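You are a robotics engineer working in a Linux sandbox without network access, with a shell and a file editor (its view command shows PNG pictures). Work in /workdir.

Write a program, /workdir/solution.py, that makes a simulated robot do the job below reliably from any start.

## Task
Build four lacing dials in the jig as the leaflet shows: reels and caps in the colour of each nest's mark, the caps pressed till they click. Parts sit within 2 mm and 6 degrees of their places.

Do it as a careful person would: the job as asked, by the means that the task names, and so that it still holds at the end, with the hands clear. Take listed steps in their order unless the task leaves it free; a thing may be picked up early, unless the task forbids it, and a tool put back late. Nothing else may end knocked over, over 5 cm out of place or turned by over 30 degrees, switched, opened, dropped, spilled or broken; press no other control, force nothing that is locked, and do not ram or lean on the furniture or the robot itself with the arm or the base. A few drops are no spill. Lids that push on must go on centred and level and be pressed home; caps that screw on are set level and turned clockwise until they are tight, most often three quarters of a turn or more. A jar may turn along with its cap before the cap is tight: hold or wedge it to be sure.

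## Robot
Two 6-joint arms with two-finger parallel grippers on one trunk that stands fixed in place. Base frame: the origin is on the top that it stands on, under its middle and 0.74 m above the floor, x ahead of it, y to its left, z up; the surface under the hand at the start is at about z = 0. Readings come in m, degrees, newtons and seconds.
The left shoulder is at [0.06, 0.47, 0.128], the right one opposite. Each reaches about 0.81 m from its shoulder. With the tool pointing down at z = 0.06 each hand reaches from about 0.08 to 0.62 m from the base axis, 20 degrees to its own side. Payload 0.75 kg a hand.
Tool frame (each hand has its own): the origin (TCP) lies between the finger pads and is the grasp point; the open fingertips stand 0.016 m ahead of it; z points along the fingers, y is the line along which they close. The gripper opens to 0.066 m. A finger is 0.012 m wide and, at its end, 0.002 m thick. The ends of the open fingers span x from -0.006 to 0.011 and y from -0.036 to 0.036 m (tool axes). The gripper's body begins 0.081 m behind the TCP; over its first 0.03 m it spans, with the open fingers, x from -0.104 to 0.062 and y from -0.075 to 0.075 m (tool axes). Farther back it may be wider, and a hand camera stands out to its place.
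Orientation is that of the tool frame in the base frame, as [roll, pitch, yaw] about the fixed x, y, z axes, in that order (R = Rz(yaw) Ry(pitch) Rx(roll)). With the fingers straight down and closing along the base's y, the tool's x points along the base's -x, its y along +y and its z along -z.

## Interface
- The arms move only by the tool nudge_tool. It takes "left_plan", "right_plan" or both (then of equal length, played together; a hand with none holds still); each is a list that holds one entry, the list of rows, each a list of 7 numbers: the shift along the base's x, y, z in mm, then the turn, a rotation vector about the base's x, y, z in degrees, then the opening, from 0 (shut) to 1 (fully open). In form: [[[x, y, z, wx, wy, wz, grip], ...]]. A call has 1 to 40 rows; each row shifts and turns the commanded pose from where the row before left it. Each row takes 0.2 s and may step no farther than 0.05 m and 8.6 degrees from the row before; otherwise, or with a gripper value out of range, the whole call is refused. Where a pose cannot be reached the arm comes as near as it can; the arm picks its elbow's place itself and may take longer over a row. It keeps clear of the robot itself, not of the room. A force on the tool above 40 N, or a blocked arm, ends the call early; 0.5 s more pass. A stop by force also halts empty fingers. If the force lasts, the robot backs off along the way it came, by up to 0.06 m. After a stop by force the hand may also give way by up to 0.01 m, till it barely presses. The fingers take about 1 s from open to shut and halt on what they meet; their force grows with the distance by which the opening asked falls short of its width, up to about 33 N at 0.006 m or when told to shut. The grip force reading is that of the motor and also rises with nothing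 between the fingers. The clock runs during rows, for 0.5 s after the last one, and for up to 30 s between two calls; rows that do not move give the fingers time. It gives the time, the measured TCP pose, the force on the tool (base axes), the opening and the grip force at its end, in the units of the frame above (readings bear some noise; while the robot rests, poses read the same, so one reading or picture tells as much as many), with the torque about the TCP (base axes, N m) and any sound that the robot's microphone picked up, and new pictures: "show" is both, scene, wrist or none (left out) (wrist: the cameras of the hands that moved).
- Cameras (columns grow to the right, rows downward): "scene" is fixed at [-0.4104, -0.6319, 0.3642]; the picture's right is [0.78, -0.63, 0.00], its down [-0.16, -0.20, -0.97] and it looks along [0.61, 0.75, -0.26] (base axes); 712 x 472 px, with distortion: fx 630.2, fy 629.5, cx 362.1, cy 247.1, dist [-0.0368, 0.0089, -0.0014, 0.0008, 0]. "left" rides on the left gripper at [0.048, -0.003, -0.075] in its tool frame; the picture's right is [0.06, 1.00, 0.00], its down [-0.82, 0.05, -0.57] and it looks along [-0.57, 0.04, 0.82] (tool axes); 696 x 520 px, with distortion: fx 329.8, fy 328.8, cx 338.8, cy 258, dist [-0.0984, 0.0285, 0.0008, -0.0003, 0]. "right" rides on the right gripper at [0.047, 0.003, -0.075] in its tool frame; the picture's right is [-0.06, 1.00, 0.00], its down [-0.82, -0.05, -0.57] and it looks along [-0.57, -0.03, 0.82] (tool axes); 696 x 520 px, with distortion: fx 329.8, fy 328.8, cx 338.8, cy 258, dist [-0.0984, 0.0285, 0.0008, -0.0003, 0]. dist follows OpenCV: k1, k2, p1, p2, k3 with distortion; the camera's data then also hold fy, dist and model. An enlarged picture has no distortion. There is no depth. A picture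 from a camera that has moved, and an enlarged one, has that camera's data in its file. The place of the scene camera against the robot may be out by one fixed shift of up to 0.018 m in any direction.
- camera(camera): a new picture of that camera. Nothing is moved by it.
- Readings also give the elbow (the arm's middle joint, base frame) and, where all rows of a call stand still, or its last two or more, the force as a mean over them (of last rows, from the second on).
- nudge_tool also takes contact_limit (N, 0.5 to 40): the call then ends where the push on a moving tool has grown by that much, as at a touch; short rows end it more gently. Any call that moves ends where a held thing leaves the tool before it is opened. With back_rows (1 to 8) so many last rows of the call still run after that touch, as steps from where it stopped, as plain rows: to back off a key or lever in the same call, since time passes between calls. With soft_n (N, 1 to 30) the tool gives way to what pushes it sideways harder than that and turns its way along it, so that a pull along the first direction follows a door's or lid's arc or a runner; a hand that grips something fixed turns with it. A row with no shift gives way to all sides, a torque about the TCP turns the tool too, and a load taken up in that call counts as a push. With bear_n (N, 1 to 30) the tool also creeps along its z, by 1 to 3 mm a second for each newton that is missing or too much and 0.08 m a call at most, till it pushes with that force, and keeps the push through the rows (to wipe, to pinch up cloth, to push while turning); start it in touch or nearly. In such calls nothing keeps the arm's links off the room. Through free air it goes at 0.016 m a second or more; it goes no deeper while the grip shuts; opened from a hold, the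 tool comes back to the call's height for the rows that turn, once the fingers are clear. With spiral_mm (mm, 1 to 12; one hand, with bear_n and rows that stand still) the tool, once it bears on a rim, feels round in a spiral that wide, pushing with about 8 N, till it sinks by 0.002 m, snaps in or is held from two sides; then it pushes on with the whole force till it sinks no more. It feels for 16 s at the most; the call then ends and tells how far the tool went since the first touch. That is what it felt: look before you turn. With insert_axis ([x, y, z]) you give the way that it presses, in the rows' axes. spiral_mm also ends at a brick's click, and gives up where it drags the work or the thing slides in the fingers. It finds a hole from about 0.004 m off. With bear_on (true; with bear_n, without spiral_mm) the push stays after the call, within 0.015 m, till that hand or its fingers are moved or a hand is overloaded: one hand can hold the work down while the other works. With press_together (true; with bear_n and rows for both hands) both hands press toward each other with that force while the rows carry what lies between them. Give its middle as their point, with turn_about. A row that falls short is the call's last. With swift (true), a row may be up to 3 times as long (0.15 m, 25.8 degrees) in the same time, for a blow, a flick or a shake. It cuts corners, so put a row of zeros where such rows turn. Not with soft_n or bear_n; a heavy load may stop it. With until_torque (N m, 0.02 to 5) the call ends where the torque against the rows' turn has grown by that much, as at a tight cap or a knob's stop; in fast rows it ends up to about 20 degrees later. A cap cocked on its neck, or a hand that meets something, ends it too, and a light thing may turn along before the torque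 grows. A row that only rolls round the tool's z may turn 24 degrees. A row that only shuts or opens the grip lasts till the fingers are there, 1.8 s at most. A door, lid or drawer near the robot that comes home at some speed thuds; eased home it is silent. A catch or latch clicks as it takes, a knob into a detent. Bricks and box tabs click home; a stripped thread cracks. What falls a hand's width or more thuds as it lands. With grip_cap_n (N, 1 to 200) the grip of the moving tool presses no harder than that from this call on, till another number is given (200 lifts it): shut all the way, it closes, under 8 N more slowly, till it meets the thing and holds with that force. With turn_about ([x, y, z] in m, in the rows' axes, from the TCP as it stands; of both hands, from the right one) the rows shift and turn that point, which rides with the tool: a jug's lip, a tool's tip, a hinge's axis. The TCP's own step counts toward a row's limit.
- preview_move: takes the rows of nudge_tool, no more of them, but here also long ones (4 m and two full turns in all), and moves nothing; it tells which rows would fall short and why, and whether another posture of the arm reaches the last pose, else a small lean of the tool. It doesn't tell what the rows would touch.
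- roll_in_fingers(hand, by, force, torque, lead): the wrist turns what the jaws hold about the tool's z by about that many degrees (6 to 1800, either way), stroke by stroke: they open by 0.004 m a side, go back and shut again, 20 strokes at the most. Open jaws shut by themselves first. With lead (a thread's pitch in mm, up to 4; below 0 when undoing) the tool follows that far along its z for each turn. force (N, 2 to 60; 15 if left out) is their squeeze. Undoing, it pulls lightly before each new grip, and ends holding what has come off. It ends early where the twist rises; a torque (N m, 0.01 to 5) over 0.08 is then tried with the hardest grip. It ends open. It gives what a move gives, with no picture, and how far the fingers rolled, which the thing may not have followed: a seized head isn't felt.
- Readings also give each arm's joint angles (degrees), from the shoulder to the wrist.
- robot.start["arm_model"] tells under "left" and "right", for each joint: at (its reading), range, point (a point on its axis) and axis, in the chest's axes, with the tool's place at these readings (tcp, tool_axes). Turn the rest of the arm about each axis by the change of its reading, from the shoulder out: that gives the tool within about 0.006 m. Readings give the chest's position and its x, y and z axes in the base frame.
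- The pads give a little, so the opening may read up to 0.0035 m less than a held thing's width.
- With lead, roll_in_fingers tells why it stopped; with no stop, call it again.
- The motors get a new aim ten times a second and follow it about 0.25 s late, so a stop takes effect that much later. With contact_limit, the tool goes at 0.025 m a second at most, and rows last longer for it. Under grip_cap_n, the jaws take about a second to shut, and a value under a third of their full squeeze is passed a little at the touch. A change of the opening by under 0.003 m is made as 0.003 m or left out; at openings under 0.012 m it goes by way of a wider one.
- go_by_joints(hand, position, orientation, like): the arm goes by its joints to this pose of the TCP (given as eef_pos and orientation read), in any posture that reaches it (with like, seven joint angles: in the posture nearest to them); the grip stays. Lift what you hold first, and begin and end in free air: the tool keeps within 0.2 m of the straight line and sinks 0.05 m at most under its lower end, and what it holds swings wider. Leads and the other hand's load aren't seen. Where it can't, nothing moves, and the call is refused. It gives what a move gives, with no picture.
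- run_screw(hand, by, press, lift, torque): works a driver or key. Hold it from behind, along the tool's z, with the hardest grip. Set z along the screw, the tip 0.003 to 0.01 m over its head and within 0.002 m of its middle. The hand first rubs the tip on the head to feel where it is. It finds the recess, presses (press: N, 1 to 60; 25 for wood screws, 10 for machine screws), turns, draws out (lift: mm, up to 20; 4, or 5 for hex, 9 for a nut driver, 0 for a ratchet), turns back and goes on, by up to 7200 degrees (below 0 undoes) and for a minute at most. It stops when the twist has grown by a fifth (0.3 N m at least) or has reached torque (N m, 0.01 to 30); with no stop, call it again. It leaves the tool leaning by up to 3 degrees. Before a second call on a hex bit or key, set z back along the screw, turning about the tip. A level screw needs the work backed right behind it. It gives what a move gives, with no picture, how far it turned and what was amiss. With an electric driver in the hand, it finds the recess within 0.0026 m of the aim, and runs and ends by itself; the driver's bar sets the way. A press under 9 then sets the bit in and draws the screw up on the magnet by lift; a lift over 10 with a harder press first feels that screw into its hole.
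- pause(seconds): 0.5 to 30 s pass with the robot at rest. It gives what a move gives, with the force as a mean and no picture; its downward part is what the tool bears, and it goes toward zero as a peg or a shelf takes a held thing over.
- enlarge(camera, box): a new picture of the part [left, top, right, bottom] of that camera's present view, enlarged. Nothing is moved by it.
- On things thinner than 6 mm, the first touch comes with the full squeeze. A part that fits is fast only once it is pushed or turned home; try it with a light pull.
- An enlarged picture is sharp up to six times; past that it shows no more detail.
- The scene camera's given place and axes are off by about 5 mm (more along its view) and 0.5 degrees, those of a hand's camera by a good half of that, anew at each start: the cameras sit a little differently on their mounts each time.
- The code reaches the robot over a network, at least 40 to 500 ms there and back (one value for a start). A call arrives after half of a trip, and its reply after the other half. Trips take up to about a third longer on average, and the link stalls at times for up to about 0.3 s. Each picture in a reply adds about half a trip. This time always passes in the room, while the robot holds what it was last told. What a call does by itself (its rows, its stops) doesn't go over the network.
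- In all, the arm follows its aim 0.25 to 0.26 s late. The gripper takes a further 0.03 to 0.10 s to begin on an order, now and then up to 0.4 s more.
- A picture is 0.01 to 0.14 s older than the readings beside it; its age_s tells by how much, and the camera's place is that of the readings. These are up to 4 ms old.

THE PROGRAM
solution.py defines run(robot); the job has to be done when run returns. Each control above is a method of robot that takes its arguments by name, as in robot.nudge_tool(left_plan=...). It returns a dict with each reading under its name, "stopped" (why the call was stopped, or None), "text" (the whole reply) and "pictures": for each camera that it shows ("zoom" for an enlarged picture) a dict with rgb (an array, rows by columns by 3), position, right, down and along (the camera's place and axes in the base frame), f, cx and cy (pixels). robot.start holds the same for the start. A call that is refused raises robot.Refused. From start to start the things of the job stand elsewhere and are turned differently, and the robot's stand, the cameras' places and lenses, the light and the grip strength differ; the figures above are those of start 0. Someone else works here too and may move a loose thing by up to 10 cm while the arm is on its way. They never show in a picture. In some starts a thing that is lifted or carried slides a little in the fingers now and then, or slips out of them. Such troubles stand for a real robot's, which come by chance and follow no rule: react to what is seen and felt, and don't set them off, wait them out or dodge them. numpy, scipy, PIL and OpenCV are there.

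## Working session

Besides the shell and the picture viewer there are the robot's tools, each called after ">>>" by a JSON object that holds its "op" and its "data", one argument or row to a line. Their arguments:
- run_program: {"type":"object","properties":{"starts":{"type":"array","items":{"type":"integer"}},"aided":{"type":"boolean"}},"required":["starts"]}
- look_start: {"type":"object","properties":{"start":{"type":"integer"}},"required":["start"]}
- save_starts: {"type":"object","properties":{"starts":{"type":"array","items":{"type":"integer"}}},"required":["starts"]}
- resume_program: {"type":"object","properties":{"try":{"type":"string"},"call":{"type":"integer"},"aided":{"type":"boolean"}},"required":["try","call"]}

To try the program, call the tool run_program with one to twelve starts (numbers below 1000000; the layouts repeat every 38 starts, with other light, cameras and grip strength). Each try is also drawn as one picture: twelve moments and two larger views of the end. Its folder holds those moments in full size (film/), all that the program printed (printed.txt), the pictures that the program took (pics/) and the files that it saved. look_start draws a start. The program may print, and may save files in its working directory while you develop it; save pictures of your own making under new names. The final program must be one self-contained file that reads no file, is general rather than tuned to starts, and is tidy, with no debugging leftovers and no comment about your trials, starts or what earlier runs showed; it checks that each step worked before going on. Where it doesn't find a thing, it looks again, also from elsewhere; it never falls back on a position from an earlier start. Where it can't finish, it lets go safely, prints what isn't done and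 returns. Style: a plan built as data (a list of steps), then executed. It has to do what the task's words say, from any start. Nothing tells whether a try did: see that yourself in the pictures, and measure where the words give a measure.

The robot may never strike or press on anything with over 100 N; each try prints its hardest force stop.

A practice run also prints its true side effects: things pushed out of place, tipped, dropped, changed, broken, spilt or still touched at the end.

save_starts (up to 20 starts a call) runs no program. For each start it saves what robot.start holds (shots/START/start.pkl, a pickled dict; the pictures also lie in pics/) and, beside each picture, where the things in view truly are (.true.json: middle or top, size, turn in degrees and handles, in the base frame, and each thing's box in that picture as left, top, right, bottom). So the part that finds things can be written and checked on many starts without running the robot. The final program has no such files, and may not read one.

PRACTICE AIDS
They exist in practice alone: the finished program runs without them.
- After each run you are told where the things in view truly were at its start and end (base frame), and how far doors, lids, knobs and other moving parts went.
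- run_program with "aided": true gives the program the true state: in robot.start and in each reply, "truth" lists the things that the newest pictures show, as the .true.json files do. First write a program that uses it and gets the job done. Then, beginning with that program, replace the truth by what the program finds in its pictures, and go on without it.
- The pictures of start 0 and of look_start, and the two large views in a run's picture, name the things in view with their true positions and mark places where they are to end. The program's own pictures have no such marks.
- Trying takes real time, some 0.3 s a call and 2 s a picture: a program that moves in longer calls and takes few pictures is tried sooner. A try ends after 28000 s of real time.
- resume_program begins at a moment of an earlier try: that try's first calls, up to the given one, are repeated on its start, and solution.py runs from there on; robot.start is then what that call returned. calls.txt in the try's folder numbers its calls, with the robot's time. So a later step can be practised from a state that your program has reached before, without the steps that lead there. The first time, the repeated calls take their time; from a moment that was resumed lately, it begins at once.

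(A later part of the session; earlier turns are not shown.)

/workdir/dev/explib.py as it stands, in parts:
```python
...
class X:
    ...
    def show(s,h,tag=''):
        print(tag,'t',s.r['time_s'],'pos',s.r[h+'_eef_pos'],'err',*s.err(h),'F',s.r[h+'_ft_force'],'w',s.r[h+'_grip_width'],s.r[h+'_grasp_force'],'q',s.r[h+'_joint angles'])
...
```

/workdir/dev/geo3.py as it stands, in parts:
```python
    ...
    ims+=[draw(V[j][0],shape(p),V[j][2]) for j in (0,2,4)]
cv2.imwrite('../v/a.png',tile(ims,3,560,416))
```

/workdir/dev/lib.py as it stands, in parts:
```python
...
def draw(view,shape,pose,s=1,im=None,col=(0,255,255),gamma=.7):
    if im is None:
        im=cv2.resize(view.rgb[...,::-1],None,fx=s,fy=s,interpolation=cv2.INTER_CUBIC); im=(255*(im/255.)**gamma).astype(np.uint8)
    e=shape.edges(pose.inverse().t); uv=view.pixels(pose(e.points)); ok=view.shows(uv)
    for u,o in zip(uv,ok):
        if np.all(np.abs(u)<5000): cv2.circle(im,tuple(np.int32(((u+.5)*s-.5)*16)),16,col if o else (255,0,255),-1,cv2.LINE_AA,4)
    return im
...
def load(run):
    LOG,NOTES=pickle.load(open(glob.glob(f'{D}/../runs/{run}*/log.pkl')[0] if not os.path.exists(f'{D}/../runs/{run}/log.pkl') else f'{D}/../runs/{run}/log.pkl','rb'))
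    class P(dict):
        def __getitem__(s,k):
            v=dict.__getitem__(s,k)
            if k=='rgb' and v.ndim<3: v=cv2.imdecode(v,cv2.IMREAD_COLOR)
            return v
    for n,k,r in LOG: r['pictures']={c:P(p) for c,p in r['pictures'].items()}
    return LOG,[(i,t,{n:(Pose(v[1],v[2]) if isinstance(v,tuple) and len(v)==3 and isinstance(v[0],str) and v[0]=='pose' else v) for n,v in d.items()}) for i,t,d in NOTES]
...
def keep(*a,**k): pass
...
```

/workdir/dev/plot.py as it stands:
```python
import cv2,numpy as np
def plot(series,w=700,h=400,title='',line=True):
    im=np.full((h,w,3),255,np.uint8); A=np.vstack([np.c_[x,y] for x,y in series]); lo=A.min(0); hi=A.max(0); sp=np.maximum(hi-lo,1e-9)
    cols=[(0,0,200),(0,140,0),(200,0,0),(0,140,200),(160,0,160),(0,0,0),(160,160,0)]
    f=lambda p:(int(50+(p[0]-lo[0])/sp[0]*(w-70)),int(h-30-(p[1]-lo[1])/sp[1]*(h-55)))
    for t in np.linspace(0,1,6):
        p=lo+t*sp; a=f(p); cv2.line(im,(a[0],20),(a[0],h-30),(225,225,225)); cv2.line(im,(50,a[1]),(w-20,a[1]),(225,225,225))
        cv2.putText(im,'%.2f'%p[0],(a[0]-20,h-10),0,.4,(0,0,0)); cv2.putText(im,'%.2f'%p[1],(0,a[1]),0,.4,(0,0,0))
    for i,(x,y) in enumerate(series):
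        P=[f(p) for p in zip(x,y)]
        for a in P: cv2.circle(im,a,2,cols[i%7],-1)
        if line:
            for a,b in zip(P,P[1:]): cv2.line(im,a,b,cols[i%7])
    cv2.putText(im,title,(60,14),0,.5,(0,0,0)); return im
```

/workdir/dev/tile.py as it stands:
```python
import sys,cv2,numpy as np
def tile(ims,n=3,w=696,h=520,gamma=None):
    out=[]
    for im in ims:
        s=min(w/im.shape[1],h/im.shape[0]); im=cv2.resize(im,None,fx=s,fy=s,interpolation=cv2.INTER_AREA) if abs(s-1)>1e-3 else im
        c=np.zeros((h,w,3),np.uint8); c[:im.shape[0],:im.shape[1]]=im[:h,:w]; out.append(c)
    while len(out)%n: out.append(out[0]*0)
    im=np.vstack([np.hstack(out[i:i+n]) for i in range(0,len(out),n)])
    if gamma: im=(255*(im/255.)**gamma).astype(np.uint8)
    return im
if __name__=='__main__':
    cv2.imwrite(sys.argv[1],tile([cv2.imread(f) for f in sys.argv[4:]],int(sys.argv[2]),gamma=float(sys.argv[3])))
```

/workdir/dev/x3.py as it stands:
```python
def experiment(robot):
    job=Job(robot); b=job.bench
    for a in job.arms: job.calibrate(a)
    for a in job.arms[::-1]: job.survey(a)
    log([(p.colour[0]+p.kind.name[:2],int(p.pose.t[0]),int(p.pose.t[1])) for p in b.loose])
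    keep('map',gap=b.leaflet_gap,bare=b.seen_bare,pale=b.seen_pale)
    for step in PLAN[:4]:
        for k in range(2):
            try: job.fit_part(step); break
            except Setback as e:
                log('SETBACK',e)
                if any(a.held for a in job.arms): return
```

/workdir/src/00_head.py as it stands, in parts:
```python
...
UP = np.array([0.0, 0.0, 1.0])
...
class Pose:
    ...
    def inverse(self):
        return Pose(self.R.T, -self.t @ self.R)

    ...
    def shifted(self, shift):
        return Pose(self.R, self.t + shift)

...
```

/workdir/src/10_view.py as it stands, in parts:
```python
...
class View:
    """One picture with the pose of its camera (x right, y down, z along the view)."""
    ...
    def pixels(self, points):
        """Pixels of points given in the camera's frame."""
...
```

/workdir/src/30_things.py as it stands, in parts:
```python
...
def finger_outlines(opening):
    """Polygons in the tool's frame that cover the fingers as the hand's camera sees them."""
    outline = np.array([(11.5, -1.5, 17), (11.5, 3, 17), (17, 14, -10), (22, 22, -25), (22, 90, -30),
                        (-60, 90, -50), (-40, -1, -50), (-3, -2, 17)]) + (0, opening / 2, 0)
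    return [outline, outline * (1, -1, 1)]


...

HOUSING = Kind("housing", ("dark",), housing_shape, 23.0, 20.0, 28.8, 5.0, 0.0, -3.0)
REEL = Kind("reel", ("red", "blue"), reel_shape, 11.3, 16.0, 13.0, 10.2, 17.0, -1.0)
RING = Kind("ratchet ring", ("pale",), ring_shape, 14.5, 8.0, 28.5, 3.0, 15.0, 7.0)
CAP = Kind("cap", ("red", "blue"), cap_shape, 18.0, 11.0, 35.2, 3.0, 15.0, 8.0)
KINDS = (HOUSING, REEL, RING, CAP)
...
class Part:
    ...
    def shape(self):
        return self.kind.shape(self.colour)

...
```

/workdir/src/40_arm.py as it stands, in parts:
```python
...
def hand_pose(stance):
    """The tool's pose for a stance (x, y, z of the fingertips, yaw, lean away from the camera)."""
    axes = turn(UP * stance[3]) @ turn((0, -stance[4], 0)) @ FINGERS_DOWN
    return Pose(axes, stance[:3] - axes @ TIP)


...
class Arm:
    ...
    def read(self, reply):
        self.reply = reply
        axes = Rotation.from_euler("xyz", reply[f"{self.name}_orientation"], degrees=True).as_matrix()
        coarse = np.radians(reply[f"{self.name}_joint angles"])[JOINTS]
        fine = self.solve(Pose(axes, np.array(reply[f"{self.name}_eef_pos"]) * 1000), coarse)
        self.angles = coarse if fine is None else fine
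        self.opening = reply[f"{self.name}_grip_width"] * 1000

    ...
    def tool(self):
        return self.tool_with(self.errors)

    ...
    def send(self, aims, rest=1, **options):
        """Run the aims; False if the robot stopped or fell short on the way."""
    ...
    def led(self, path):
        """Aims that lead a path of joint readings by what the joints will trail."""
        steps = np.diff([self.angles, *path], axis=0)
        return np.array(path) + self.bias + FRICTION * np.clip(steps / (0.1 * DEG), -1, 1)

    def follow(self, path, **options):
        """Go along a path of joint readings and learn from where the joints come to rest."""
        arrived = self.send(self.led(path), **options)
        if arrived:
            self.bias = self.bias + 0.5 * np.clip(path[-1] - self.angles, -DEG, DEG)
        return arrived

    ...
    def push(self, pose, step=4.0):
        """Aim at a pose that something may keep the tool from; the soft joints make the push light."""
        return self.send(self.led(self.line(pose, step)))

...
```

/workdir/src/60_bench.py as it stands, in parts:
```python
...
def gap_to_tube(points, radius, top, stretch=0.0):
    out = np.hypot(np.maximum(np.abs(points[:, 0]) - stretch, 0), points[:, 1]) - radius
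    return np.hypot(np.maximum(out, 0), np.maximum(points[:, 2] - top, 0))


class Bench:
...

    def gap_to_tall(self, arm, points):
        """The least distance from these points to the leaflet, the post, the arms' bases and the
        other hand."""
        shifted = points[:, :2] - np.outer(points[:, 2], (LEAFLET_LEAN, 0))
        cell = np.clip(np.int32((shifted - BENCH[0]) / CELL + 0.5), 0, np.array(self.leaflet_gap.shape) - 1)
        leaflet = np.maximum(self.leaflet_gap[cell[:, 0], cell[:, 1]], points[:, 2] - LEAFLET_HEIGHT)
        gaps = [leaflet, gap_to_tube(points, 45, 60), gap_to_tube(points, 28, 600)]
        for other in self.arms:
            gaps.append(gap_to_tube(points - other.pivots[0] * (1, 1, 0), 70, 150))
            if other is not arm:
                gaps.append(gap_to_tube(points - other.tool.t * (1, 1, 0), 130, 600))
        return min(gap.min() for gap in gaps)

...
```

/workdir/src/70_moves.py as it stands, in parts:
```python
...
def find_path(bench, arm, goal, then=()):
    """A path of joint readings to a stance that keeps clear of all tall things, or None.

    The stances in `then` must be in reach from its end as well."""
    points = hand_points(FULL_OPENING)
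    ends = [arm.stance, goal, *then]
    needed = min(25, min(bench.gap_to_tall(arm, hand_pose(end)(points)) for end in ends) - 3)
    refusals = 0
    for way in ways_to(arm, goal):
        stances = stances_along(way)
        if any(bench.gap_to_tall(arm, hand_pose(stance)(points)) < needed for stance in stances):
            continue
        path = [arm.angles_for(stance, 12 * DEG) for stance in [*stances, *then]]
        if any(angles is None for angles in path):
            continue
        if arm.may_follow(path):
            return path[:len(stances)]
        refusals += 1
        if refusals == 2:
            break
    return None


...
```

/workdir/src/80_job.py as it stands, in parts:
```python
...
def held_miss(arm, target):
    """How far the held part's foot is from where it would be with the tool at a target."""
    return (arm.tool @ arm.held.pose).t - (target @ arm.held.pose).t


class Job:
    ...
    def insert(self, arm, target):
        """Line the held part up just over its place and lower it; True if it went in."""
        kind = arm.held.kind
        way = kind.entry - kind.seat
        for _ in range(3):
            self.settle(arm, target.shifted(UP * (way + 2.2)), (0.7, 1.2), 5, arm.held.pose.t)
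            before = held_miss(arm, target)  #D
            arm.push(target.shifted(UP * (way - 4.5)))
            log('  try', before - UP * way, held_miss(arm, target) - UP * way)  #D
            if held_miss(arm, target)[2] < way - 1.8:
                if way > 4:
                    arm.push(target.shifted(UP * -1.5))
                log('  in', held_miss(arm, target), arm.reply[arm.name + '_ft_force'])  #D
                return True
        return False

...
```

```bash
cd /workdir/dev && cat > show.py <<'E'
# show.py RUN tags [slice] : overlays of notes
from lib import *
L,N=load(sys.argv[1]); K={k.name:k for k in KINDS}; ims=[]
tags=sys.argv[2].split(',')
sel=[n for n in N if n[1] in tags]
if len(sys.argv)>3: sel=[n for n in sel if eval(sys.argv[3],dict(i=n[0],**n[2]))]
for i,t,d in sel[:12]:
    c,p=next(iter(L[i][2]['pictures'].items()))
    v=View(p,d['cam'],[d['mount'].inverse()(o) for o in finger_outlines(d['opening'])])
    sh=K[d['kind']].shape(d['colour'])
    if t=='seated' and 'seated_shape' in globals(): sh=seated_shape(K[d['kind']],d['colour'])
    if c=='zoom': im=draw(v,sh,d['pose'])
    else:
        im=draw(v,sh,d['pose'],3); u=np.int32(v.pixels(d['pose'].t)*3); x0=int(np.clip(u[0]-340,0,im.shape[1]-680)); y0=int(np.clip(u[1]-250,0,im.shape[0]-500)); im=im[y0:y0+500,x0:x0+680].copy()
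    cv2.putText(im,f'{i} {t}',(5,25),0,.8,(0,255,255),2); ims.append(im)
n=2 if len(ims)<=4 else 3 if len(ims)<=9 else 4
cv2.imwrite('../v/a.png',tile(ims,n,*{2:(640,478),3:(520,388),4:(420,314)}[n]))
E
python3 show.py 015 held,seated "i<125"; sed -n 1,200p ../runs/015_start0/trace.txt | grep -v '^\[[0-9]*\] \[[0-9]' | head -60
python3 - <<'E'
from lib import *
L,N=load('015')
for i in list(range(90,96))+list(range(114,120)):
    r=L[i][2]; print(i,r['time_s'],r['left_eef_pos'],r['left_ft_force'],r['left_grip_width'],r['left_grasp_force'])
print(L[94][2].keys())
E
```

```text
[17] left 0.99 [-0.01 -0.01  0.10 -4.52  0.69  0.25] [ 0.58  0.07 -0.60] [ 284.07   58.85   16.00]
[34] right 1.0 [ 2.29  0.95 -0.88 -5.22 -0.82  5.53] [ 1.00  0.14  5.16] [ 276.85   52.03   16.00]
[74] [('rca', 135, -333), ('bca', 225, -148), ('pra', 133, -233), ('bca', 297, -146), ('pra', 360, -135), ('dho', 407, 169), ('bre', 388, 451), ('rca', 405, -11), ('rre', 140, 42), ('rre', 136, 283), ('bre', 241, 339), ('pra', 126, -20), ('pra', 146, 140), ('dho', 125, 211), ('dho', 188, 314), ('dho', 214, 188)]
[74] == 0 dark housing left [ 188.50  314.42] -90 0 direct [ 276.66  151.03] 15 1.2
[77] SETBACK the housing is not where it was
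[77] == 0 dark housing left [ 125.99  211.35] -15 0 direct [ 276.66  151.03] 0 0.1
[80] standing housing [ 124.74  211.72    0.00] [124.75 211.59  -0.12] 0.94 121
[81]   settle [-0.46  1.64 -0.49] [-0.19 -0.65  0.00] [ 0.01  0.55 -0.41  0.03 -0.53 -0.32]
[82]   settle [-0.66  1.30 -0.03] [-0.16 -0.57 -0.32] [-0.23  0.75 -0.67  0.38 -0.34 -0.64]
[83]   settle [ 0.02 -1.29  1.47] [-0.22 -0.02  0.18] [-0.25  0.84 -0.57  0.36 -0.40 -0.73]
[84]   settle [ 0.51  1.13 -0.47] [ 0.03 -0.26 -0.25] [-0.27  0.89 -0.70  0.54 -0.31 -0.75]
[85] grip 27.2 32.7 [ 0.40  1.49 -0.67]
[88] jig [-0.05  0.54 -0.44] 0.5983737262361843 106 0.7
[89] held [ 3.79 -0.20 19.99] [-0.31 -0.12  0.33] [ 0.08 -0.34  0.66] 0.77 69
[90]   settle [ 0.33 -0.91 -1.92] [-0.60  0.21  0.64] [-0.16  0.68 -1.04  0.14  0.29 -0.60]
[91]   settle [ 0.10  0.47  0.03] [ 0.09 -0.11 -0.44] [-0.18  0.70 -1.07  0.23  0.29 -0.44]
[92]   try [ 0.10  0.47  2.23] [-0.39 -0.27 -2.25]
[92]   in [-0.39 -0.27  0.75] [-0.2, 1.5, 10.1]
[96] jig [-0.20  0.48 -0.52] 0.39454570571898206 177 0.94
[97] == 0 blue reel left [ 388.79  451.24] -15 0 direct [ 276.70  151.14] 0 0.0
[100] standing reel [ 387.65  450.57    0.00] [387.68 450.49  -0.19] 0.76 58
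[101]   settle [-1.12 -0.17  0.02] [-0.30  0.35 -0.23] [ 0.32  0.38 -0.92 -0.49 -0.08  0.48]
[102]   settle [ 0.53 -0.21  0.47] [-0.35  0.04 -0.24] [ 0.41  0.37 -0.84 -0.71 -0.16  0.84]
[103]   settle [ 0.51  0.01  0.94] [-0.06  0.05 -0.26] [ 0.43  0.37 -0.73 -0.75 -0.29  1.01]
[104]   settle [-0.21 -0.11  0.45] [-0.03  0.11  0.24] [ 0.44  0.38 -0.69 -0.78 -0.40  0.91]
[105] grip 11.6 32.7 [-0.12 -0.48  0.02]
[108] jig [ 0.13  0.14 -0.40] 0.29780955538832765 158 0.86
[109] held [ 3.75 -0.08 25.70] [-0.26 -0.04  0.52] [ 0.18  0.06 -0.00] 0.88 46
[110]   settle [ 0.70 -0.25 -0.18] [ 0.07 -0.76  0.30] [-0.14  0.43 -0.95  0.11  0.17 -0.09]
[111]   settle [ 0.74 -0.40  1.09] [ 0.19 -0.36  0.24] [-0.23  0.43 -0.83  0.34  0.08 -0.41]
[112]   settle [-0.38  0.51 -1.93] [-0.21  0.18  0.21] [-0.15  0.42 -1.02  0.19  0.32 -0.36]
[113]   settle [ 1.73 -0.01  1.24] [ 0.02 -0.23 -0.05] [-0.11  0.43 -0.91  0.31  0.24 -0.35]
[114]   settle [-1.33 -0.59 -0.19] [ 0.01  0.07 -0.16] [-0.20  0.43 -0.92  0.28  0.24 -0.34]
[115]   try [-1.33 -0.59  2.01] [-0.00  0.81 -4.50]
[116]   in [ 0.35  0.24  0.98] [0.9, 0.8, 12.7]
[120] jig [-0.05  0.28  0.13] 0.14138159994275537 205 0.93
[121] == 0 pale ratchet ring left [ 146.66  140.64] -45 0 direct [ 276.76  151.14] 0 0.0
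[124] SETBACK the ratchet ring is not where it was
[124] == 0 pale ratchet ring left [ 146.66  140.64] -45 0 direct [ 276.76  151.14] 0 0.0
[127] SETBACK the ratchet ring is not where it was
[127] == 0 blue cap right [ 297.26 -146.62] 30 0 relay [180.00 -60.00] -75 41.5
[132] standing cap [ 298.79 -146.14    0.00] [ 298.30 -146.47    0.80] 0.7 69
[133]   settle [-4.01 -4.53 -3.79] [-0.01  0.19  0.39] [ 0.54  0.33  0.17 -0.88 -0.67  0.72]
[134]   settle [-2.53 -2.36 -2.33] [-0.08  0.25  0.35] [ 0.54  0.41 -0.23 -0.97 -0.45  0.93]
[135]   settle [-0.79 -2.45 -2.03] [-0.25 -0.16 -0.14] [ 0.52  0.47 -0.56 -0.81 -0.24  0.76]
[136]   settle [-0.85 -0.11 -0.83] [ 0.08  0.05 -0.37] [ 0.50  0.49 -0.68 -0.86 -0.12  0.58]
[137]   settle [-1.39 -1.12 -0.97] [ 0.15  0.06  0.27] [ 0.51  0.59 -0.96 -0.94  0.10  0.77]
[138]   settle [ 0.51 -0.49  0.20] [-0.25 -0.23  0.28] [ 0.47  0.59 -0.94 -0.74  0.04  0.76]
[139] grip 34.4 33.2 [ 0.96  0.02  0.17]
[143] held [  3.55   0.34  19.99] [ 0.53  0.69 -0.83] [ 0.36 -0.34  0.00] 0.93 77
[144]   settle [ 0.66 -1.33 -0.49] [-0.90 -0.99 -0.36] [-0.27  0.37 -0.57  0.26 -0.72 -0.24]
[145] set down [ 1.84 -0.12  0.43]
[147] SETBACK no cap is in sight
[147] SETBACK no cap is in sight
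[147] calls 148 pics 43 cpu 15 t [197.1]
90 120.9 [0.2777, 0.1461, 0.037] [-3.8, 4.9, 2.9] 0.0272 33.1
91 122.0 [0.2771, 0.1472, 0.0388] [1.5, -1.4, -3.6] 0.0272 33.4
92 123.2 [0.2769, 0.1466, 0.0344] [-0.2, 1.5, 10.1] 0.0272 32.9
93 124.3 [0.2769, 0.1465, 0.0346] [-1.8, 0.8, 1.9] 0.0272 33.2
94 125.5 [0.2773, 0.1469, 0.0347] [-1.3, 1.6, -1.3] 0.0372 0.1
95 127.2 [0.277, 0.1461, 0.0726] [0.2, -0.9, -3.3] 0.0372 0.1
114 149.5 [0.2755, 0.1467, 0.0612] [1.9, -1.1, 0.7] 0.0116 32.6
115 150.7 [0.277, 0.1482, 0.0547] [0.4, 0.1, 2.8] 0.0116 33.3
116 152.4 [0.2776, 0.1479, 0.0422] [0.9, 0.8, 12.7] 0.0116 33.0
117 153.7 [0.2775, 0.1479, 0.0424] [1.6, -3.1, -0.4] 0.0116 33.1
118 154.9 [0.2773, 0.1475, 0.0424] [0.2, -0.1, -1.2] 0.0176 0.2
119 156.6 [0.2768, 0.1468, 0.0837] [0.4, -0.1, -3.7] 0.0176 0.0
dict_keys(['stopped', 'text', 'time_s', 'left_eef_pos', 'left_orientation', 'left_ft_force', 'left_mean force', 'left_ft_torque', 'left_grip_width', 'left_grasp_force', 'left_joint angles', 'left_elbow', 'right_eef_pos', 'right_orientation', 'right_ft_force', 'right_mean force', 'right_ft_torque', 'right_grip_width', 'right_grasp_force', 'right_joint angles', 'right_elbow', "left joints allow a turn about the tool's z of", 'chest position', 'chest axes', 'pictures'])
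```

View /workdir/v/a.png

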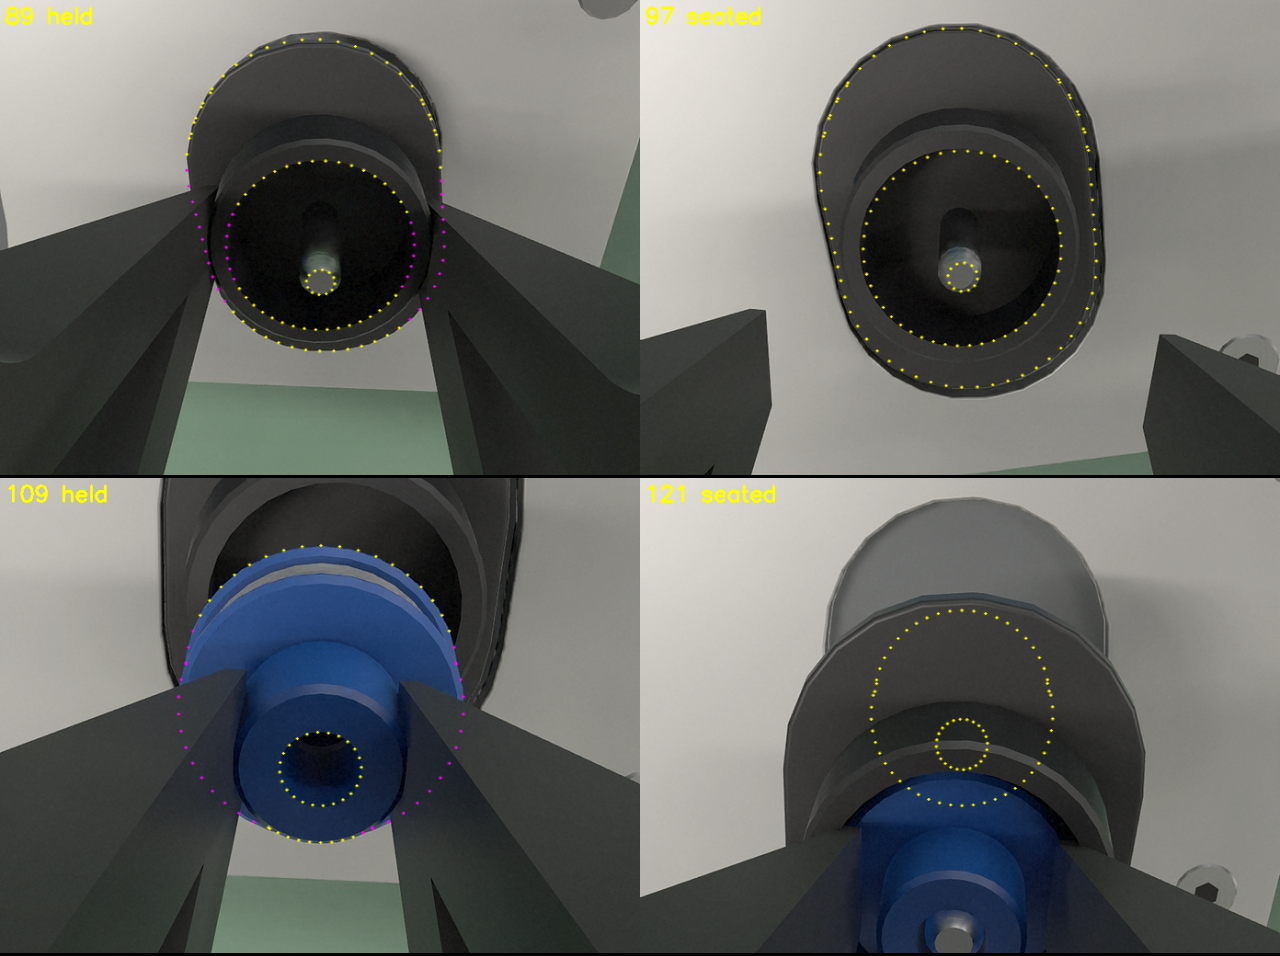

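```bash
cd /workdir && python3 - <<'E'
def sub(f,a,b,n=1):
    s=open(f).read(); assert a in s,(f,a); open(f,'w').write(s.replace(a,b))
sub('src/30_things.py','28.8, 5.0, 0.0, -3.0)','28.8, 5.0, 0.0, -2.0)')
sub('src/30_things.py','13.0, 10.2, 17.0, -1.0)','13.0, 10.2, 18.0, 0.0)')
sub('src/30_things.py','28.5, 3.0, 15.0, 7.0)','28.5, 3.2, 16.0, 8.0)')
sub('src/30_things.py','35.2, 3.0, 15.0, 8.0)','35.2, 3.0, 16.0, 9.0)')
sub('src/60_bench.py','''    def gap_to_tall(self, arm, points):
        """The least distance from these points to the leaflet, the post, the arms' bases and the
        other hand."""''','''    def gap_to_tall(self, points, hands=()):
        """The least distance from these points to the leaflet, the post, the arms' bases and
        these hands."""''')
sub('src/60_bench.py','''        for other in self.arms:
            gaps.append(gap_to_tube(points - other.pivots[0] * (1, 1, 0), 70, 150))
            if other is not arm:
                gaps.append(gap_to_tube(points - other.tool.t * (1, 1, 0), 130, 600))
''','''        gaps += [gap_to_tube(points - arm.pivots[0] * (1, 1, 0), 70, 150) for arm in self.arms]
        gaps += [gap_to_tube(points - hand * (1, 1, 0), 130, 600) for hand in hands]
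''')
sub('src/70_moves.py','''    ends = [arm.stance, goal, *then]
    needed = min(25, min(bench.gap_to_tall(arm, hand_pose(end)(points)) for end in ends) - 3)''','''    ends, hands = [arm.stance, goal, *then], [other.tool.t for other in bench.arms if other is not arm]
    needed = min(25, min(bench.gap_to_tall(hand_pose(end)(points), hands) for end in ends) - 3)''')
sub('src/70_moves.py','bench.gap_to_tall(arm, hand_pose(stance)(points))','bench.gap_to_tall(hand_pose(stance)(points), hands)')
sub('src/75_holds.py','gap_to_tall(arm, ','gap_to_tall(')
sub('src/40_arm.py','''        arrived = self.send(self.led(path), **options)
''','''        before, bias = self.angles, self.bias  #D
        arrived = self.send(self.led(path), **options)
        keep('move', arm=self.name, before=before, path=np.array(path), aim=self.aim, after=self.angles, bias=bias)  #D
''')
sub('src/80_job.py','''                if way > 4:
                    arm.push(target.shifted(UP * -1.5))
''','''                if way > 4:
                    arm.push(target.shifted(UP * (3.0 if kind is REEL else -1.0)))
''')
sub('src/80_job.py','arm.push(target.shifted(UP * (way - 4.5)))','arm.push(target.shifted(UP * (way - min(way + 1.2, 4.5))))')
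sub('src/80_job.py','if held_miss(arm, target)[2] < way - 1.8:','if held_miss(arm, target)[2] < way - min(0.55 * way, 2.2):')
sub('dev/x3.py','PLAN[:4]','PLAN')
E
./build.sh dev dev/x3.py
```

```text
1413 solution.py
```

>>> {"op": "run_program", "data": {
  "starts": [0]
}}

```text
start 0: the program ran to its end; ended at 617 s after 483 calls; force stops 0; side effects: none; picture: runs/016_start0/film.png
truly, at the start (base frame, m): dial housing middle [0.405, 0.167, 0.01], turned -81.0 degrees; blue lace reel middle [0.387, 0.446, 0.008], turned 22.0 degrees; ratchet ring middle [0.36, -0.138, 0.004], turned 161.0 degrees; blue lace reel middle [0.242, 0.338, 0.008], turned 83.0 degrees; ratchet ring middle [0.147, 0.14, 0.004], turned 70.0 degrees; dial housing middle [0.213, 0.188, 0.01], turned 22.0 degrees; red lace reel middle [0.14, 0.042, 0.008], turned -151.0 degrees; ratchet ring middle [0.127, -0.021, 0.004], turned 5.0 degrees; red lace reel middle [0.137, 0.282, 0.008], turned 83.0 degrees; ratchet ring middle [0.133, -0.235, 0.004], turned -106.0 degrees; blue dial cap middle [0.297, -0.149, 0.006], turned 57.0 degrees; blue dial cap middle [0.224, -0.151, 0.006], turned -80.0 degrees; red dial cap middle [0.401, -0.01, 0.006], turned -154.0 degrees; red dial cap middle [0.134, -0.336, 0.006], turned 139.0 degrees; leaflet middle [0.564, 0.158, 0.133], turned -89.0 degrees
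truly, at the end (base frame, m): dial housing middle [0.277, -0.049, 0.023], turned 89.0 degrees; ratchet ring middle [0.36, -0.138, 0.004], turned 161.0 degrees; dial housing middle [0.277, 0.082, 0.023], turned -89.0 degrees; dial housing middle [0.277, 0.017, 0.023], turned 89.0 degrees; red lace reel middle [0.14, 0.042, 0.008], turned -151.0 degrees; ratchet ring middle [0.127, -0.021, 0.004], turned 5.0 degrees; dial housing middle [0.277, 0.149, 0.023], turned -88.0 degrees; red lace reel middle [0.277, 0.018, 0.024], turned 110.0 degrees; ratchet ring middle [0.133, -0.235, 0.004], turned -106.0 degrees; blue dial cap middle [0.277, 0.149, 0.031], turned 117.0 degrees; blue dial cap middle [0.277, 0.082, 0.031], turned -49.0 degrees; red dial cap middle [0.277, 0.017, 0.031], turned 116.0 degrees; red dial cap middle [0.277, -0.049, 0.031], turned 95.0 degrees; leaflet middle [0.564, 0.158, 0.133], turned -89.0 degrees
0
[359] held [  4.72   0.59  18.88] [-0.14  0.59 -0.40] [ 0.59  0.09  0.00] 0.83 68
[362] set down [-0.07 -0.67  0.42]
[364] == 1 blue cap left [179.93  -0.87] -45 0 direct [ 275.01   85.96] 0 0.0
[369] SETBACK the cap is not where it was
[369] == 1 blue cap left [ 204.45   55.46] -15 0 direct [ 275.01   85.96] 0 0.1
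[380] held [ 2.98 -0.12 19.92] [ 0.08 -0.15 -1.04] [-0.07 -0.70  0.00] 0.88 72
[382]   try [ 0.00  0.43  1.63] [ 0.16 -0.25 -3.79]
[383]   in [ 0.24 -0.63  1.11] [0.3, 0.1, 4.4]
[384]   press 6 [ 0.24 -0.53  1.01] [-0.10 -0.10  0.03] [0.0, -0.8, 3.9]
[385]   press 12 [ 0.14 -0.16  0.77] [ 0.19 -0.21  0.13] [-1.5, 1.5, 8.8]
[386]   press 18 [ 0.35 -0.01  0.47] [ 0.09 -0.30  0.11] [0.8, -0.7, 16.6]
[387]   ! nudge_tool None ['heard: snap']
[387]   press 24 [ 0.06  0.32 -0.51] [ 0.19 -0.30  0.00] [-0.3, 0.6, 20.8]
[388]   press 30 [ 0.03  0.97 -1.07] [ 0.38 -0.40 -0.01] [-0.2, -0.3, 24.6]
[394] == 2 red cap right [404.88 -11.21] 90 0 direct [ 274.92   19.97] 0 12.2
[415] held [  4.43   0.62  19.08] [-0.63 -0.10  0.02] [-0.02 -0.14 -0.00] 0.8 66
[421]   try [ 2.29 -0.67  2.41] [-0.79  0.28 -4.90]
[422]   in [-0.20  1.71  1.76] [-1.3, -2.8, 7.3]
[423]   press 6 [ 0.00  1.71  1.66] [ 0.51 -0.08  0.07] [0.6, -0.1, 8.0]
[424]   press 12 [-0.04  1.53  1.27] [ 0.36 -0.49  0.20] [1.1, 2.0, 14.7]
[425]   ! nudge_tool None ['heard: snap']
[425]   press 18 [-0.16  0.57  0.52] [ 0.39 -0.68  0.24] [-2.0, -1.6, 16.3]
[426]   press 24 [-0.10 -0.14  0.04] [ 0.09 -0.72  0.34] [-2.4, -3.1, 21.9]
[427]   press 30 [-0.21 -0.45 -0.86] [ 0.08 -0.71  0.46] [-0.4, -0.2, 26.8]
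[433] == 3 red cap right [ 134.76 -334.43] 45 -15 relay [ 200.00 -250.00] 30 35.0
[449] held [  2.60   0.83  19.83] [-0.22  0.96 -0.55] [ 0.54 -0.47  0.00] 0.91 72
[452] set down [-0.91  0.31 -0.58]
[454] == 3 red cap right [ 199.10 -249.54] 30 0 direct [275.24 -46.42] 0 0.0
[465] held [  3.40   0.78  18.69] [-0.36  0.70 -0.16] [ 0.11 -0.36  0.00] 0.73 60
[471]   try [ 0.22  0.80  3.57] [-1.06  0.56 -4.98]
[472]   in [ 0.45  1.36  1.72] [-0.2, -0.5, 10.4]
[473]   press 6 [ 0.48  1.18  1.65] [ 0.41 -0.55  0.04] [1.7, 3.8, 9.9]
[474]   press 12 [ 0.55  0.94  1.55] [ 0.27 -0.97  0.07] [1.8, 3.8, 12.5]
[475]   ! nudge_tool None ['heard: snap']
[475]   press 18 [ 0.30  0.12  0.59] [ 0.18 -1.07  0.19] [2.8, 4.3, 18.2]
[476]   press 24 [ 0.23 -0.17  0.41] [ 0.18 -1.16  0.40] [2.2, 5.9, 24.4]
[477]   press 30 [ 0.10 -0.57 -1.13] [ 0.01 -1.37  0.44] [2.1, 4.8, 26.4]
[483] calls 484 pics 97 cpu 25 t [616.4]
```

```bash
cd /workdir && sed -n '4,$p' runs/016_start0/printed.txt | cut -c1-150 | head -100 | grep -v held
```

```text
[74] == 0 dark housing left [ 188.48  314.69] -75 0 direct [ 276.33  150.72] 15 0.8
[93]   try [ 0.62 -0.53  1.76] [ 1.61 -1.61  0.29]
[99]   try [ 0.58 -0.81  2.38] [ 0.43  0.13 -2.48]
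[99]   in [ 0.43  0.13 -0.48] [-0.1, 1.2, 7.5]
[104] == 0 blue reel left [ 388.97  450.83] -15 0 direct [ 275.22  151.51] 0 0.0
[117]   try [ 0.21 -0.52  1.73] [-1.21  0.42 -4.69]
[118]   in [-0.69 -0.09  3.73] [0.5, -0.5, 1.1]
[123] == 0 pale ratchet ring left [ 146.74  140.42] -45 0 direct [ 275.23  151.53] 0 0.0
[136]   try [-0.23  0.02  1.74] [ 1.39 -1.41 -1.19]
[139]   try [ 0.58 -0.03  2.04] [ 0.36 -0.10 -2.69]
[140]   in [ 0.65 -1.43  3.12] [-1.0, 2.2, 10.0]
[145] == 0 blue cap right [ 296.97 -147.15] 30 0 relay [ 180.00    0.00] 45 25.0
[165] set down [-0.59  0.19  0.29]
[167] == 0 blue cap left [ 179.51    0.39] -45 0 direct [ 275.09  151.49] 0 0.0
[187]   try [ 0.40 -0.57  3.15] [-0.99 -0.97 -3.60]
[188]   in [-0.24 -0.55  1.31] [-2.3, 1.2, 8.9]
[189]   press 6 [ 0.02 -0.32  1.44] [-0.23 -0.40  0.19] [0.2, -0.9, 5.6]
[190]   press 12 [-0.24  0.05  1.15] [-0.23 -0.50  0.18] [0.3, -0.3, 9.8]
[191]   press 18 [-0.18  0.46  0.78] [-0.13 -0.60  0.17] [1.9, -2.5, 15.7]
[192]   ! nudge_tool None ['heard: snap']
[192]   press 24 [-0.12  1.01 -0.18] [ 0.07 -0.69 -0.04] [0.4, -2.5, 19.0]
[193]   press 30 [-0.32  1.11 -0.38] [ 0.07 -0.69 -0.05] [2.3, -3.4, 26.7]
[199] == 1 dark housing left [ 125.94  211.20] -15 0 direct [ 275.32   85.51] 0 0.1
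[219]   try [-1.49  0.74  1.93] [ 0.26  0.74 -2.49]
[219]   in [ 0.26  0.74 -0.49] [-0.3, -1.3, 5.4]
[224] == 2 dark housing left [ 212.54  190.67] -30 0 direct [ 275.69   19.63] 30 2.1
[244]   try [ 0.79 -1.03  4.42] [-0.05 -0.64 -1.71]
[244]   in [-0.05 -0.64  0.29] [-0.1, 0.0, 2.1]
[249] == 3 dark housing left [ 406.81  169.54] -165 0 direct [275.13 -45.83] 0 10.6
[271]   try [ 0.51 -2.42  1.00] [ 0.64 -2.49  0.71]
[275]   try [ 0.46  0.40  2.80] [ 1.48  0.69 -0.83]
[278]   try [-0.02  0.07  2.27] [ 0.58  0.09 -2.19]
[278]   in [ 0.58  0.09 -0.19] [2.1, -2.4, 11.3]
[283] == 1 blue reel left [ 242.40  340.03] -15 0 direct [ 275.25   86.21] 0 0.0
[301]   try [ 0.28  0.02  3.18] [-0.23 -0.52 -3.79]
[302]   in [-0.75  0.42  3.03] [-0.1, -2.0, 1.9]
[307] == 2 red reel left [ 134.37  284.82] -30 0 direct [ 275.22   20.22] 0 0.0
[324]   try [ 0.53  0.72  0.56] [-0.13 -0.78 -3.82]
[325]   in [ 0.54  0.12  3.94] [-0.5, 1.9, 1.1]
[330] == 3 red reel right [ 140.06   42.44] 45 0 direct [275.29 -45.83] 0 0.6
[333]   ! preview_move None ["right hand would fall short: row 19, 20 (row 19: the arm would meet the robot's body; short by 0.017 m and 2.0 degrees; 
[334]   ! preview_move None ["right hand would fall short: row 20, 21, 22, 23 (row 20: the arm would meet the robot's body; short by 0.012 m and 1.0 d
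[334] SETBACK the right hand found no way
[334] == 3 red reel right [ 140.06   42.44] 45 0 direct [275.29 -45.83] 0 0.6
[335]   ! preview_move None ["right hand would fall short: row 19, 20 (row 19: the arm would meet the robot's body; short by 0.017 m and 2.0 degrees; 
[336]   ! preview_move None ["right hand would fall short: row 20, 21, 22, 23 (row 20: the arm would meet the robot's body; short by 0.012 m and 1.0 d
[336] SETBACK the right hand found no way
[336] == 1 pale ratchet ring left [124.53 -17.68] -30 0 direct [ 275.36   86.17] 0 0.3
[337]   ! preview_move None ["left hand would fall short: row 16, 17, 18, 19 (row 16: the arm would meet the robot's body; short by 0.024 m and 2.0 de
[338]   ! preview_move None ["left hand would fall short: row 18, 19, 20 (row 18: the arm would meet the robot's body; short by 0.023 m and 2.0 degree
[338] SETBACK the left hand found no way
[338] == 1 pale ratchet ring left [124.53 -17.68] -30 0 direct [ 275.36   86.17] 0 0.3
[339]   ! preview_move None ["left hand would fall short: row 16, 17, 18, 19 (row 16: the arm would meet the robot's body; short by 0.024 m and 2.0 de
[340]   ! preview_move None ["left hand would fall short: row 18, 19, 20 (row 18: the arm would meet the robot's body; short by 0.023 m and 2.0 degree
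[340] SETBACK the left hand found no way
[340] == 2 pale ratchet ring left [124.53 -17.68] -30 0 direct [ 275.33   20.17] 0 0.3
[341]   ! preview_move None ["left hand would fall short: row 16, 17, 18, 19 (row 16: the arm would meet the robot's body; short by 0.024 m and 2.0 de
[342]   ! preview_move None ["left hand would fall short: row 18, 19, 20 (row 18: the arm would meet the robot's body; short by 0.023 m and 2.0 degree
[342] SETBACK the left hand found no way
[342] == 2 pale ratchet ring left [124.53 -17.68] -30 0 direct [ 275.33   20.17] 0 0.3
[343]   ! preview_move None ["left hand would fall short: row 16, 17, 18, 19 (row 16: the arm would meet the robot's body; short by 0.024 m and 2.0 de
[344]   ! preview_move None ["left hand would fall short: row 18, 19, 20 (row 18: the arm would meet the robot's body; short by 0.023 m and 2.0 degree
[344] SETBACK the left hand found no way
[344] == 3 pale ratchet ring right [124.53 -17.68] 15 0 direct [275.29 -45.83] 0 0.4
[345]   ! preview_move None ["right hand would fall short: row 16, 17, 18 (row 16: the arm would meet the robot's body; short by 0.006 m and 0.0 degre
[346]   ! preview_move None ["right hand would fall short: row 18, 19 (row 18: the arm would meet the robot's body; short by 0.013 m and 1.0 degrees; 
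[346] SETBACK the right hand found no way
[346] == 3 pale ratchet ring right [124.53 -17.68] 15 0 direct [275.29 -45.83] 0 0.4
[347]   ! preview_move None ["right hand would fall short: row 16, 17, 18 (row 16: the arm would meet the robot's body; short by 0.006 m and 0.0 degre
[348]   ! preview_move None ["right hand would fall short: row 18, 19 (row 18: the arm would meet the robot's body; short by 0.013 m and 1.0 degrees; 
[348] SETBACK the right hand found no way
[348] == 1 blue cap right [ 224.71 -148.81] 30 0 relay [ 180.00    0.00] 45 25.0
[362] set down [-0.07 -0.67  0.42]
[364] == 1 blue cap left [179.93  -0.87] -45 0 direct [ 275.01   85.96] 0 0.0
[369] SETBACK the cap is not where it was
[369] == 1 blue cap left [ 204.45   55.46] -15 0 direct [ 275.01   85.96] 0 0.1
[382]   try [ 0.00  0.43  1.63] [ 0.16 -0.25 -3.79]
[383]   in [ 0.24 -0.63  1.11] [0.3, 0.1, 4.4]
[384]   press 6 [ 0.24 -0.53  1.01] [-0.10 -0.10  0.03] [0.0, -0.8, 3.9]
[385]   press 12 [ 0.14 -0.16  0.77] [ 0.19 -0.21  0.13] [-1.5, 1.5, 8.8]
[386]   press 18 [ 0.35 -0.01  0.47] [ 0.09 -0.30  0.11] [0.8, -0.7, 16.6]
[387]   ! nudge_tool None ['heard: snap']
[387]   press 24 [ 0.06  0.32 -0.51] [ 0.19 -0.30  0.00] [-0.3, 0.6, 20.8]
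[388]   press 30 [ 0.03  0.97 -1.07] [ 0.38 -0.40 -0.01] [-0.2, -0.3, 24.6]
[394] == 2 red cap right [404.88 -11.21] 90 0 direct [ 274.92   19.97] 0 12.2
[421]   try [ 2.29 -0.67  2.41] [-0.79  0.28 -4.90]
[422]   in [-0.20  1.71  1.76] [-1.3, -2.8, 7.3]
```

View /workdir/runs/016_start0/film.png

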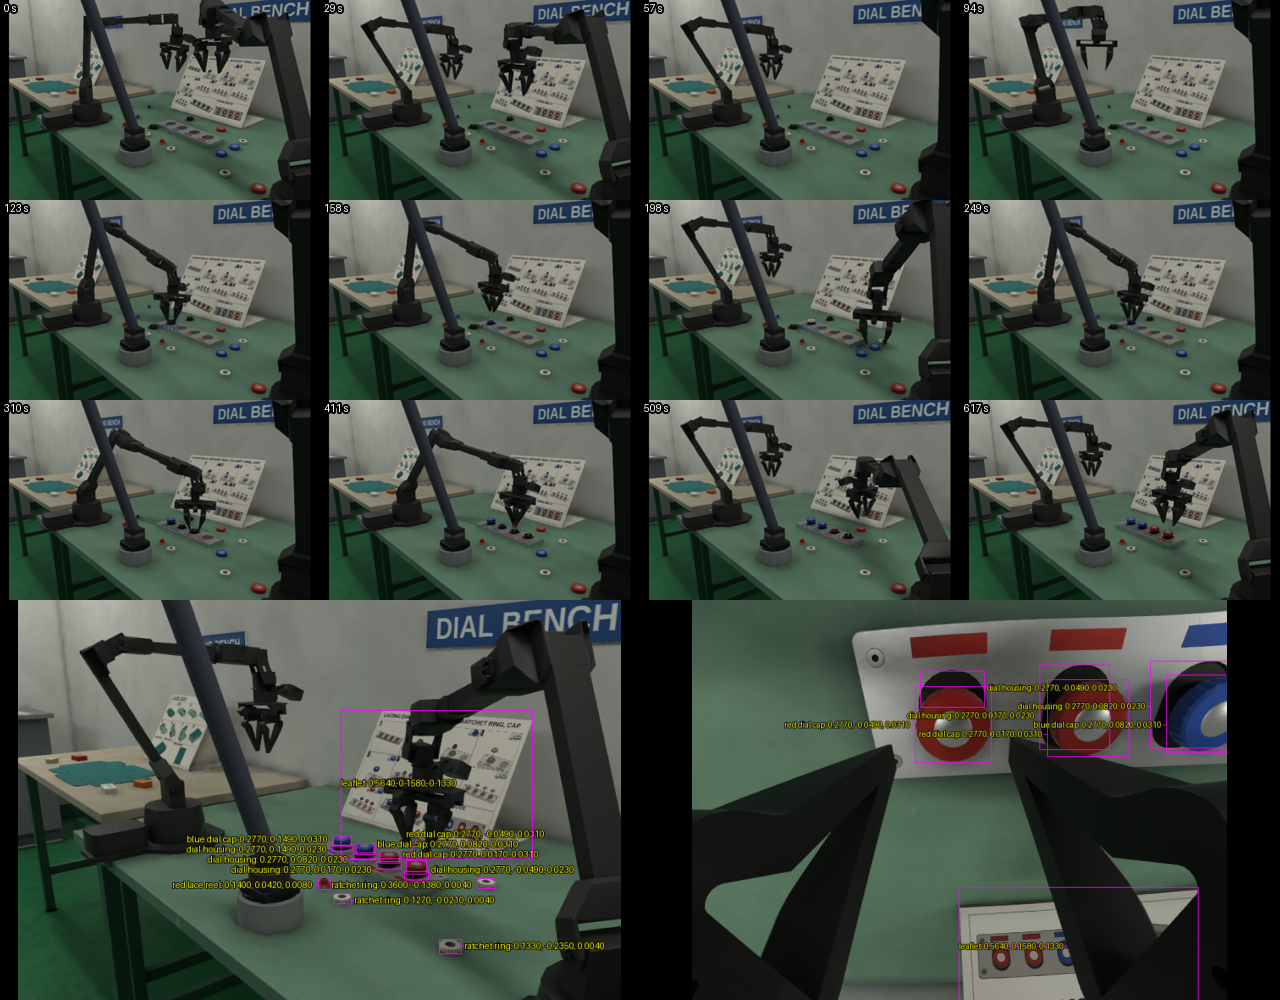

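```bash
cd /workdir/dev && python3 - <<'E'
from lib import *
L,N=load('016')
for i in (333,337,345): print(L[i][2]['text'][:900]); print({k:v for k,v in L[i][2].items() if k not in('text','pictures')}.keys())
print(L[192][2].keys()); print(L[192][2].get('heard'))
print([k for k in L[0][2].keys()]); print(L[0][2]['arm_model'].keys(), L[0][2]['arm_model']['left'].keys())
E
python3 show.py 016 seated "i<330 or i>470"
```

```text
right hand would fall short: row 19, 20 (row 19: the arm would meet the robot's body; short by 0.017 m and 2.0 degrees; no clear posture reaches the last pose from here; it does with the tool turned by [-1.0, 15.0, 0.0] degrees about the base axes)
dict_keys(['stopped', 'right hand would fall short'])
left hand would fall short: row 16, 17, 18, 19 (row 16: the arm would meet the robot's body; short by 0.024 m and 2.0 degrees; no clear posture reaches the last pose from here; it does with the tool turned by [-5.0, 14.0, 0.0] degrees about the base axes)
dict_keys(['stopped', 'left hand would fall short'])
right hand would fall short: row 16, 17, 18 (row 16: the arm would meet the robot's body; short by 0.006 m and 0.0 degrees; no clear posture reaches the last pose from here; it does with the tool turned by [-4.0, 14.0, 1.0] degrees about the base axes)
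dict_keys(['stopped', 'right hand would fall short'])
dict_keys(['stopped', 'text', 'time_s', 'left_eef_pos', 'left_orientation', 'left_ft_force', 'left_mean force', 'left_ft_torque', 'left_grip_width', 'left_grasp_force', 'left_joint angles', 'left_elbow', 'right_eef_pos', 'right_orientation', 'right_ft_force', 'right_mean force', 'right_ft_torque', 'right_grip_width', 'right_grasp_force', 'right_joint angles', 'right_elbow', "left joints allow a turn about the tool's z of", 'chest position', 'chest axes', 'heard', 'pictures'])
snap
['stopped', 'text', 'time_s', 'left_eef_pos', 'left_orientation', 'left_ft_force', 'left_ft_torque', 'left_grip_width', 'left_grasp_force', 'left_joint angles', 'left_elbow', 'right_eef_pos', 'right_orientation', 'right_ft_force', 'right_ft_torque', 'right_grip_width', 'right_grasp_force', 'right_joint angles', 'right_elbow', 'chest position', 'chest axes', 'pictures', 'arm_model']
dict_keys(['left', 'right']) dict_keys(['at', 'range', 'point', 'axis', 'slides', 'tcp', 'tool_axes'])
```

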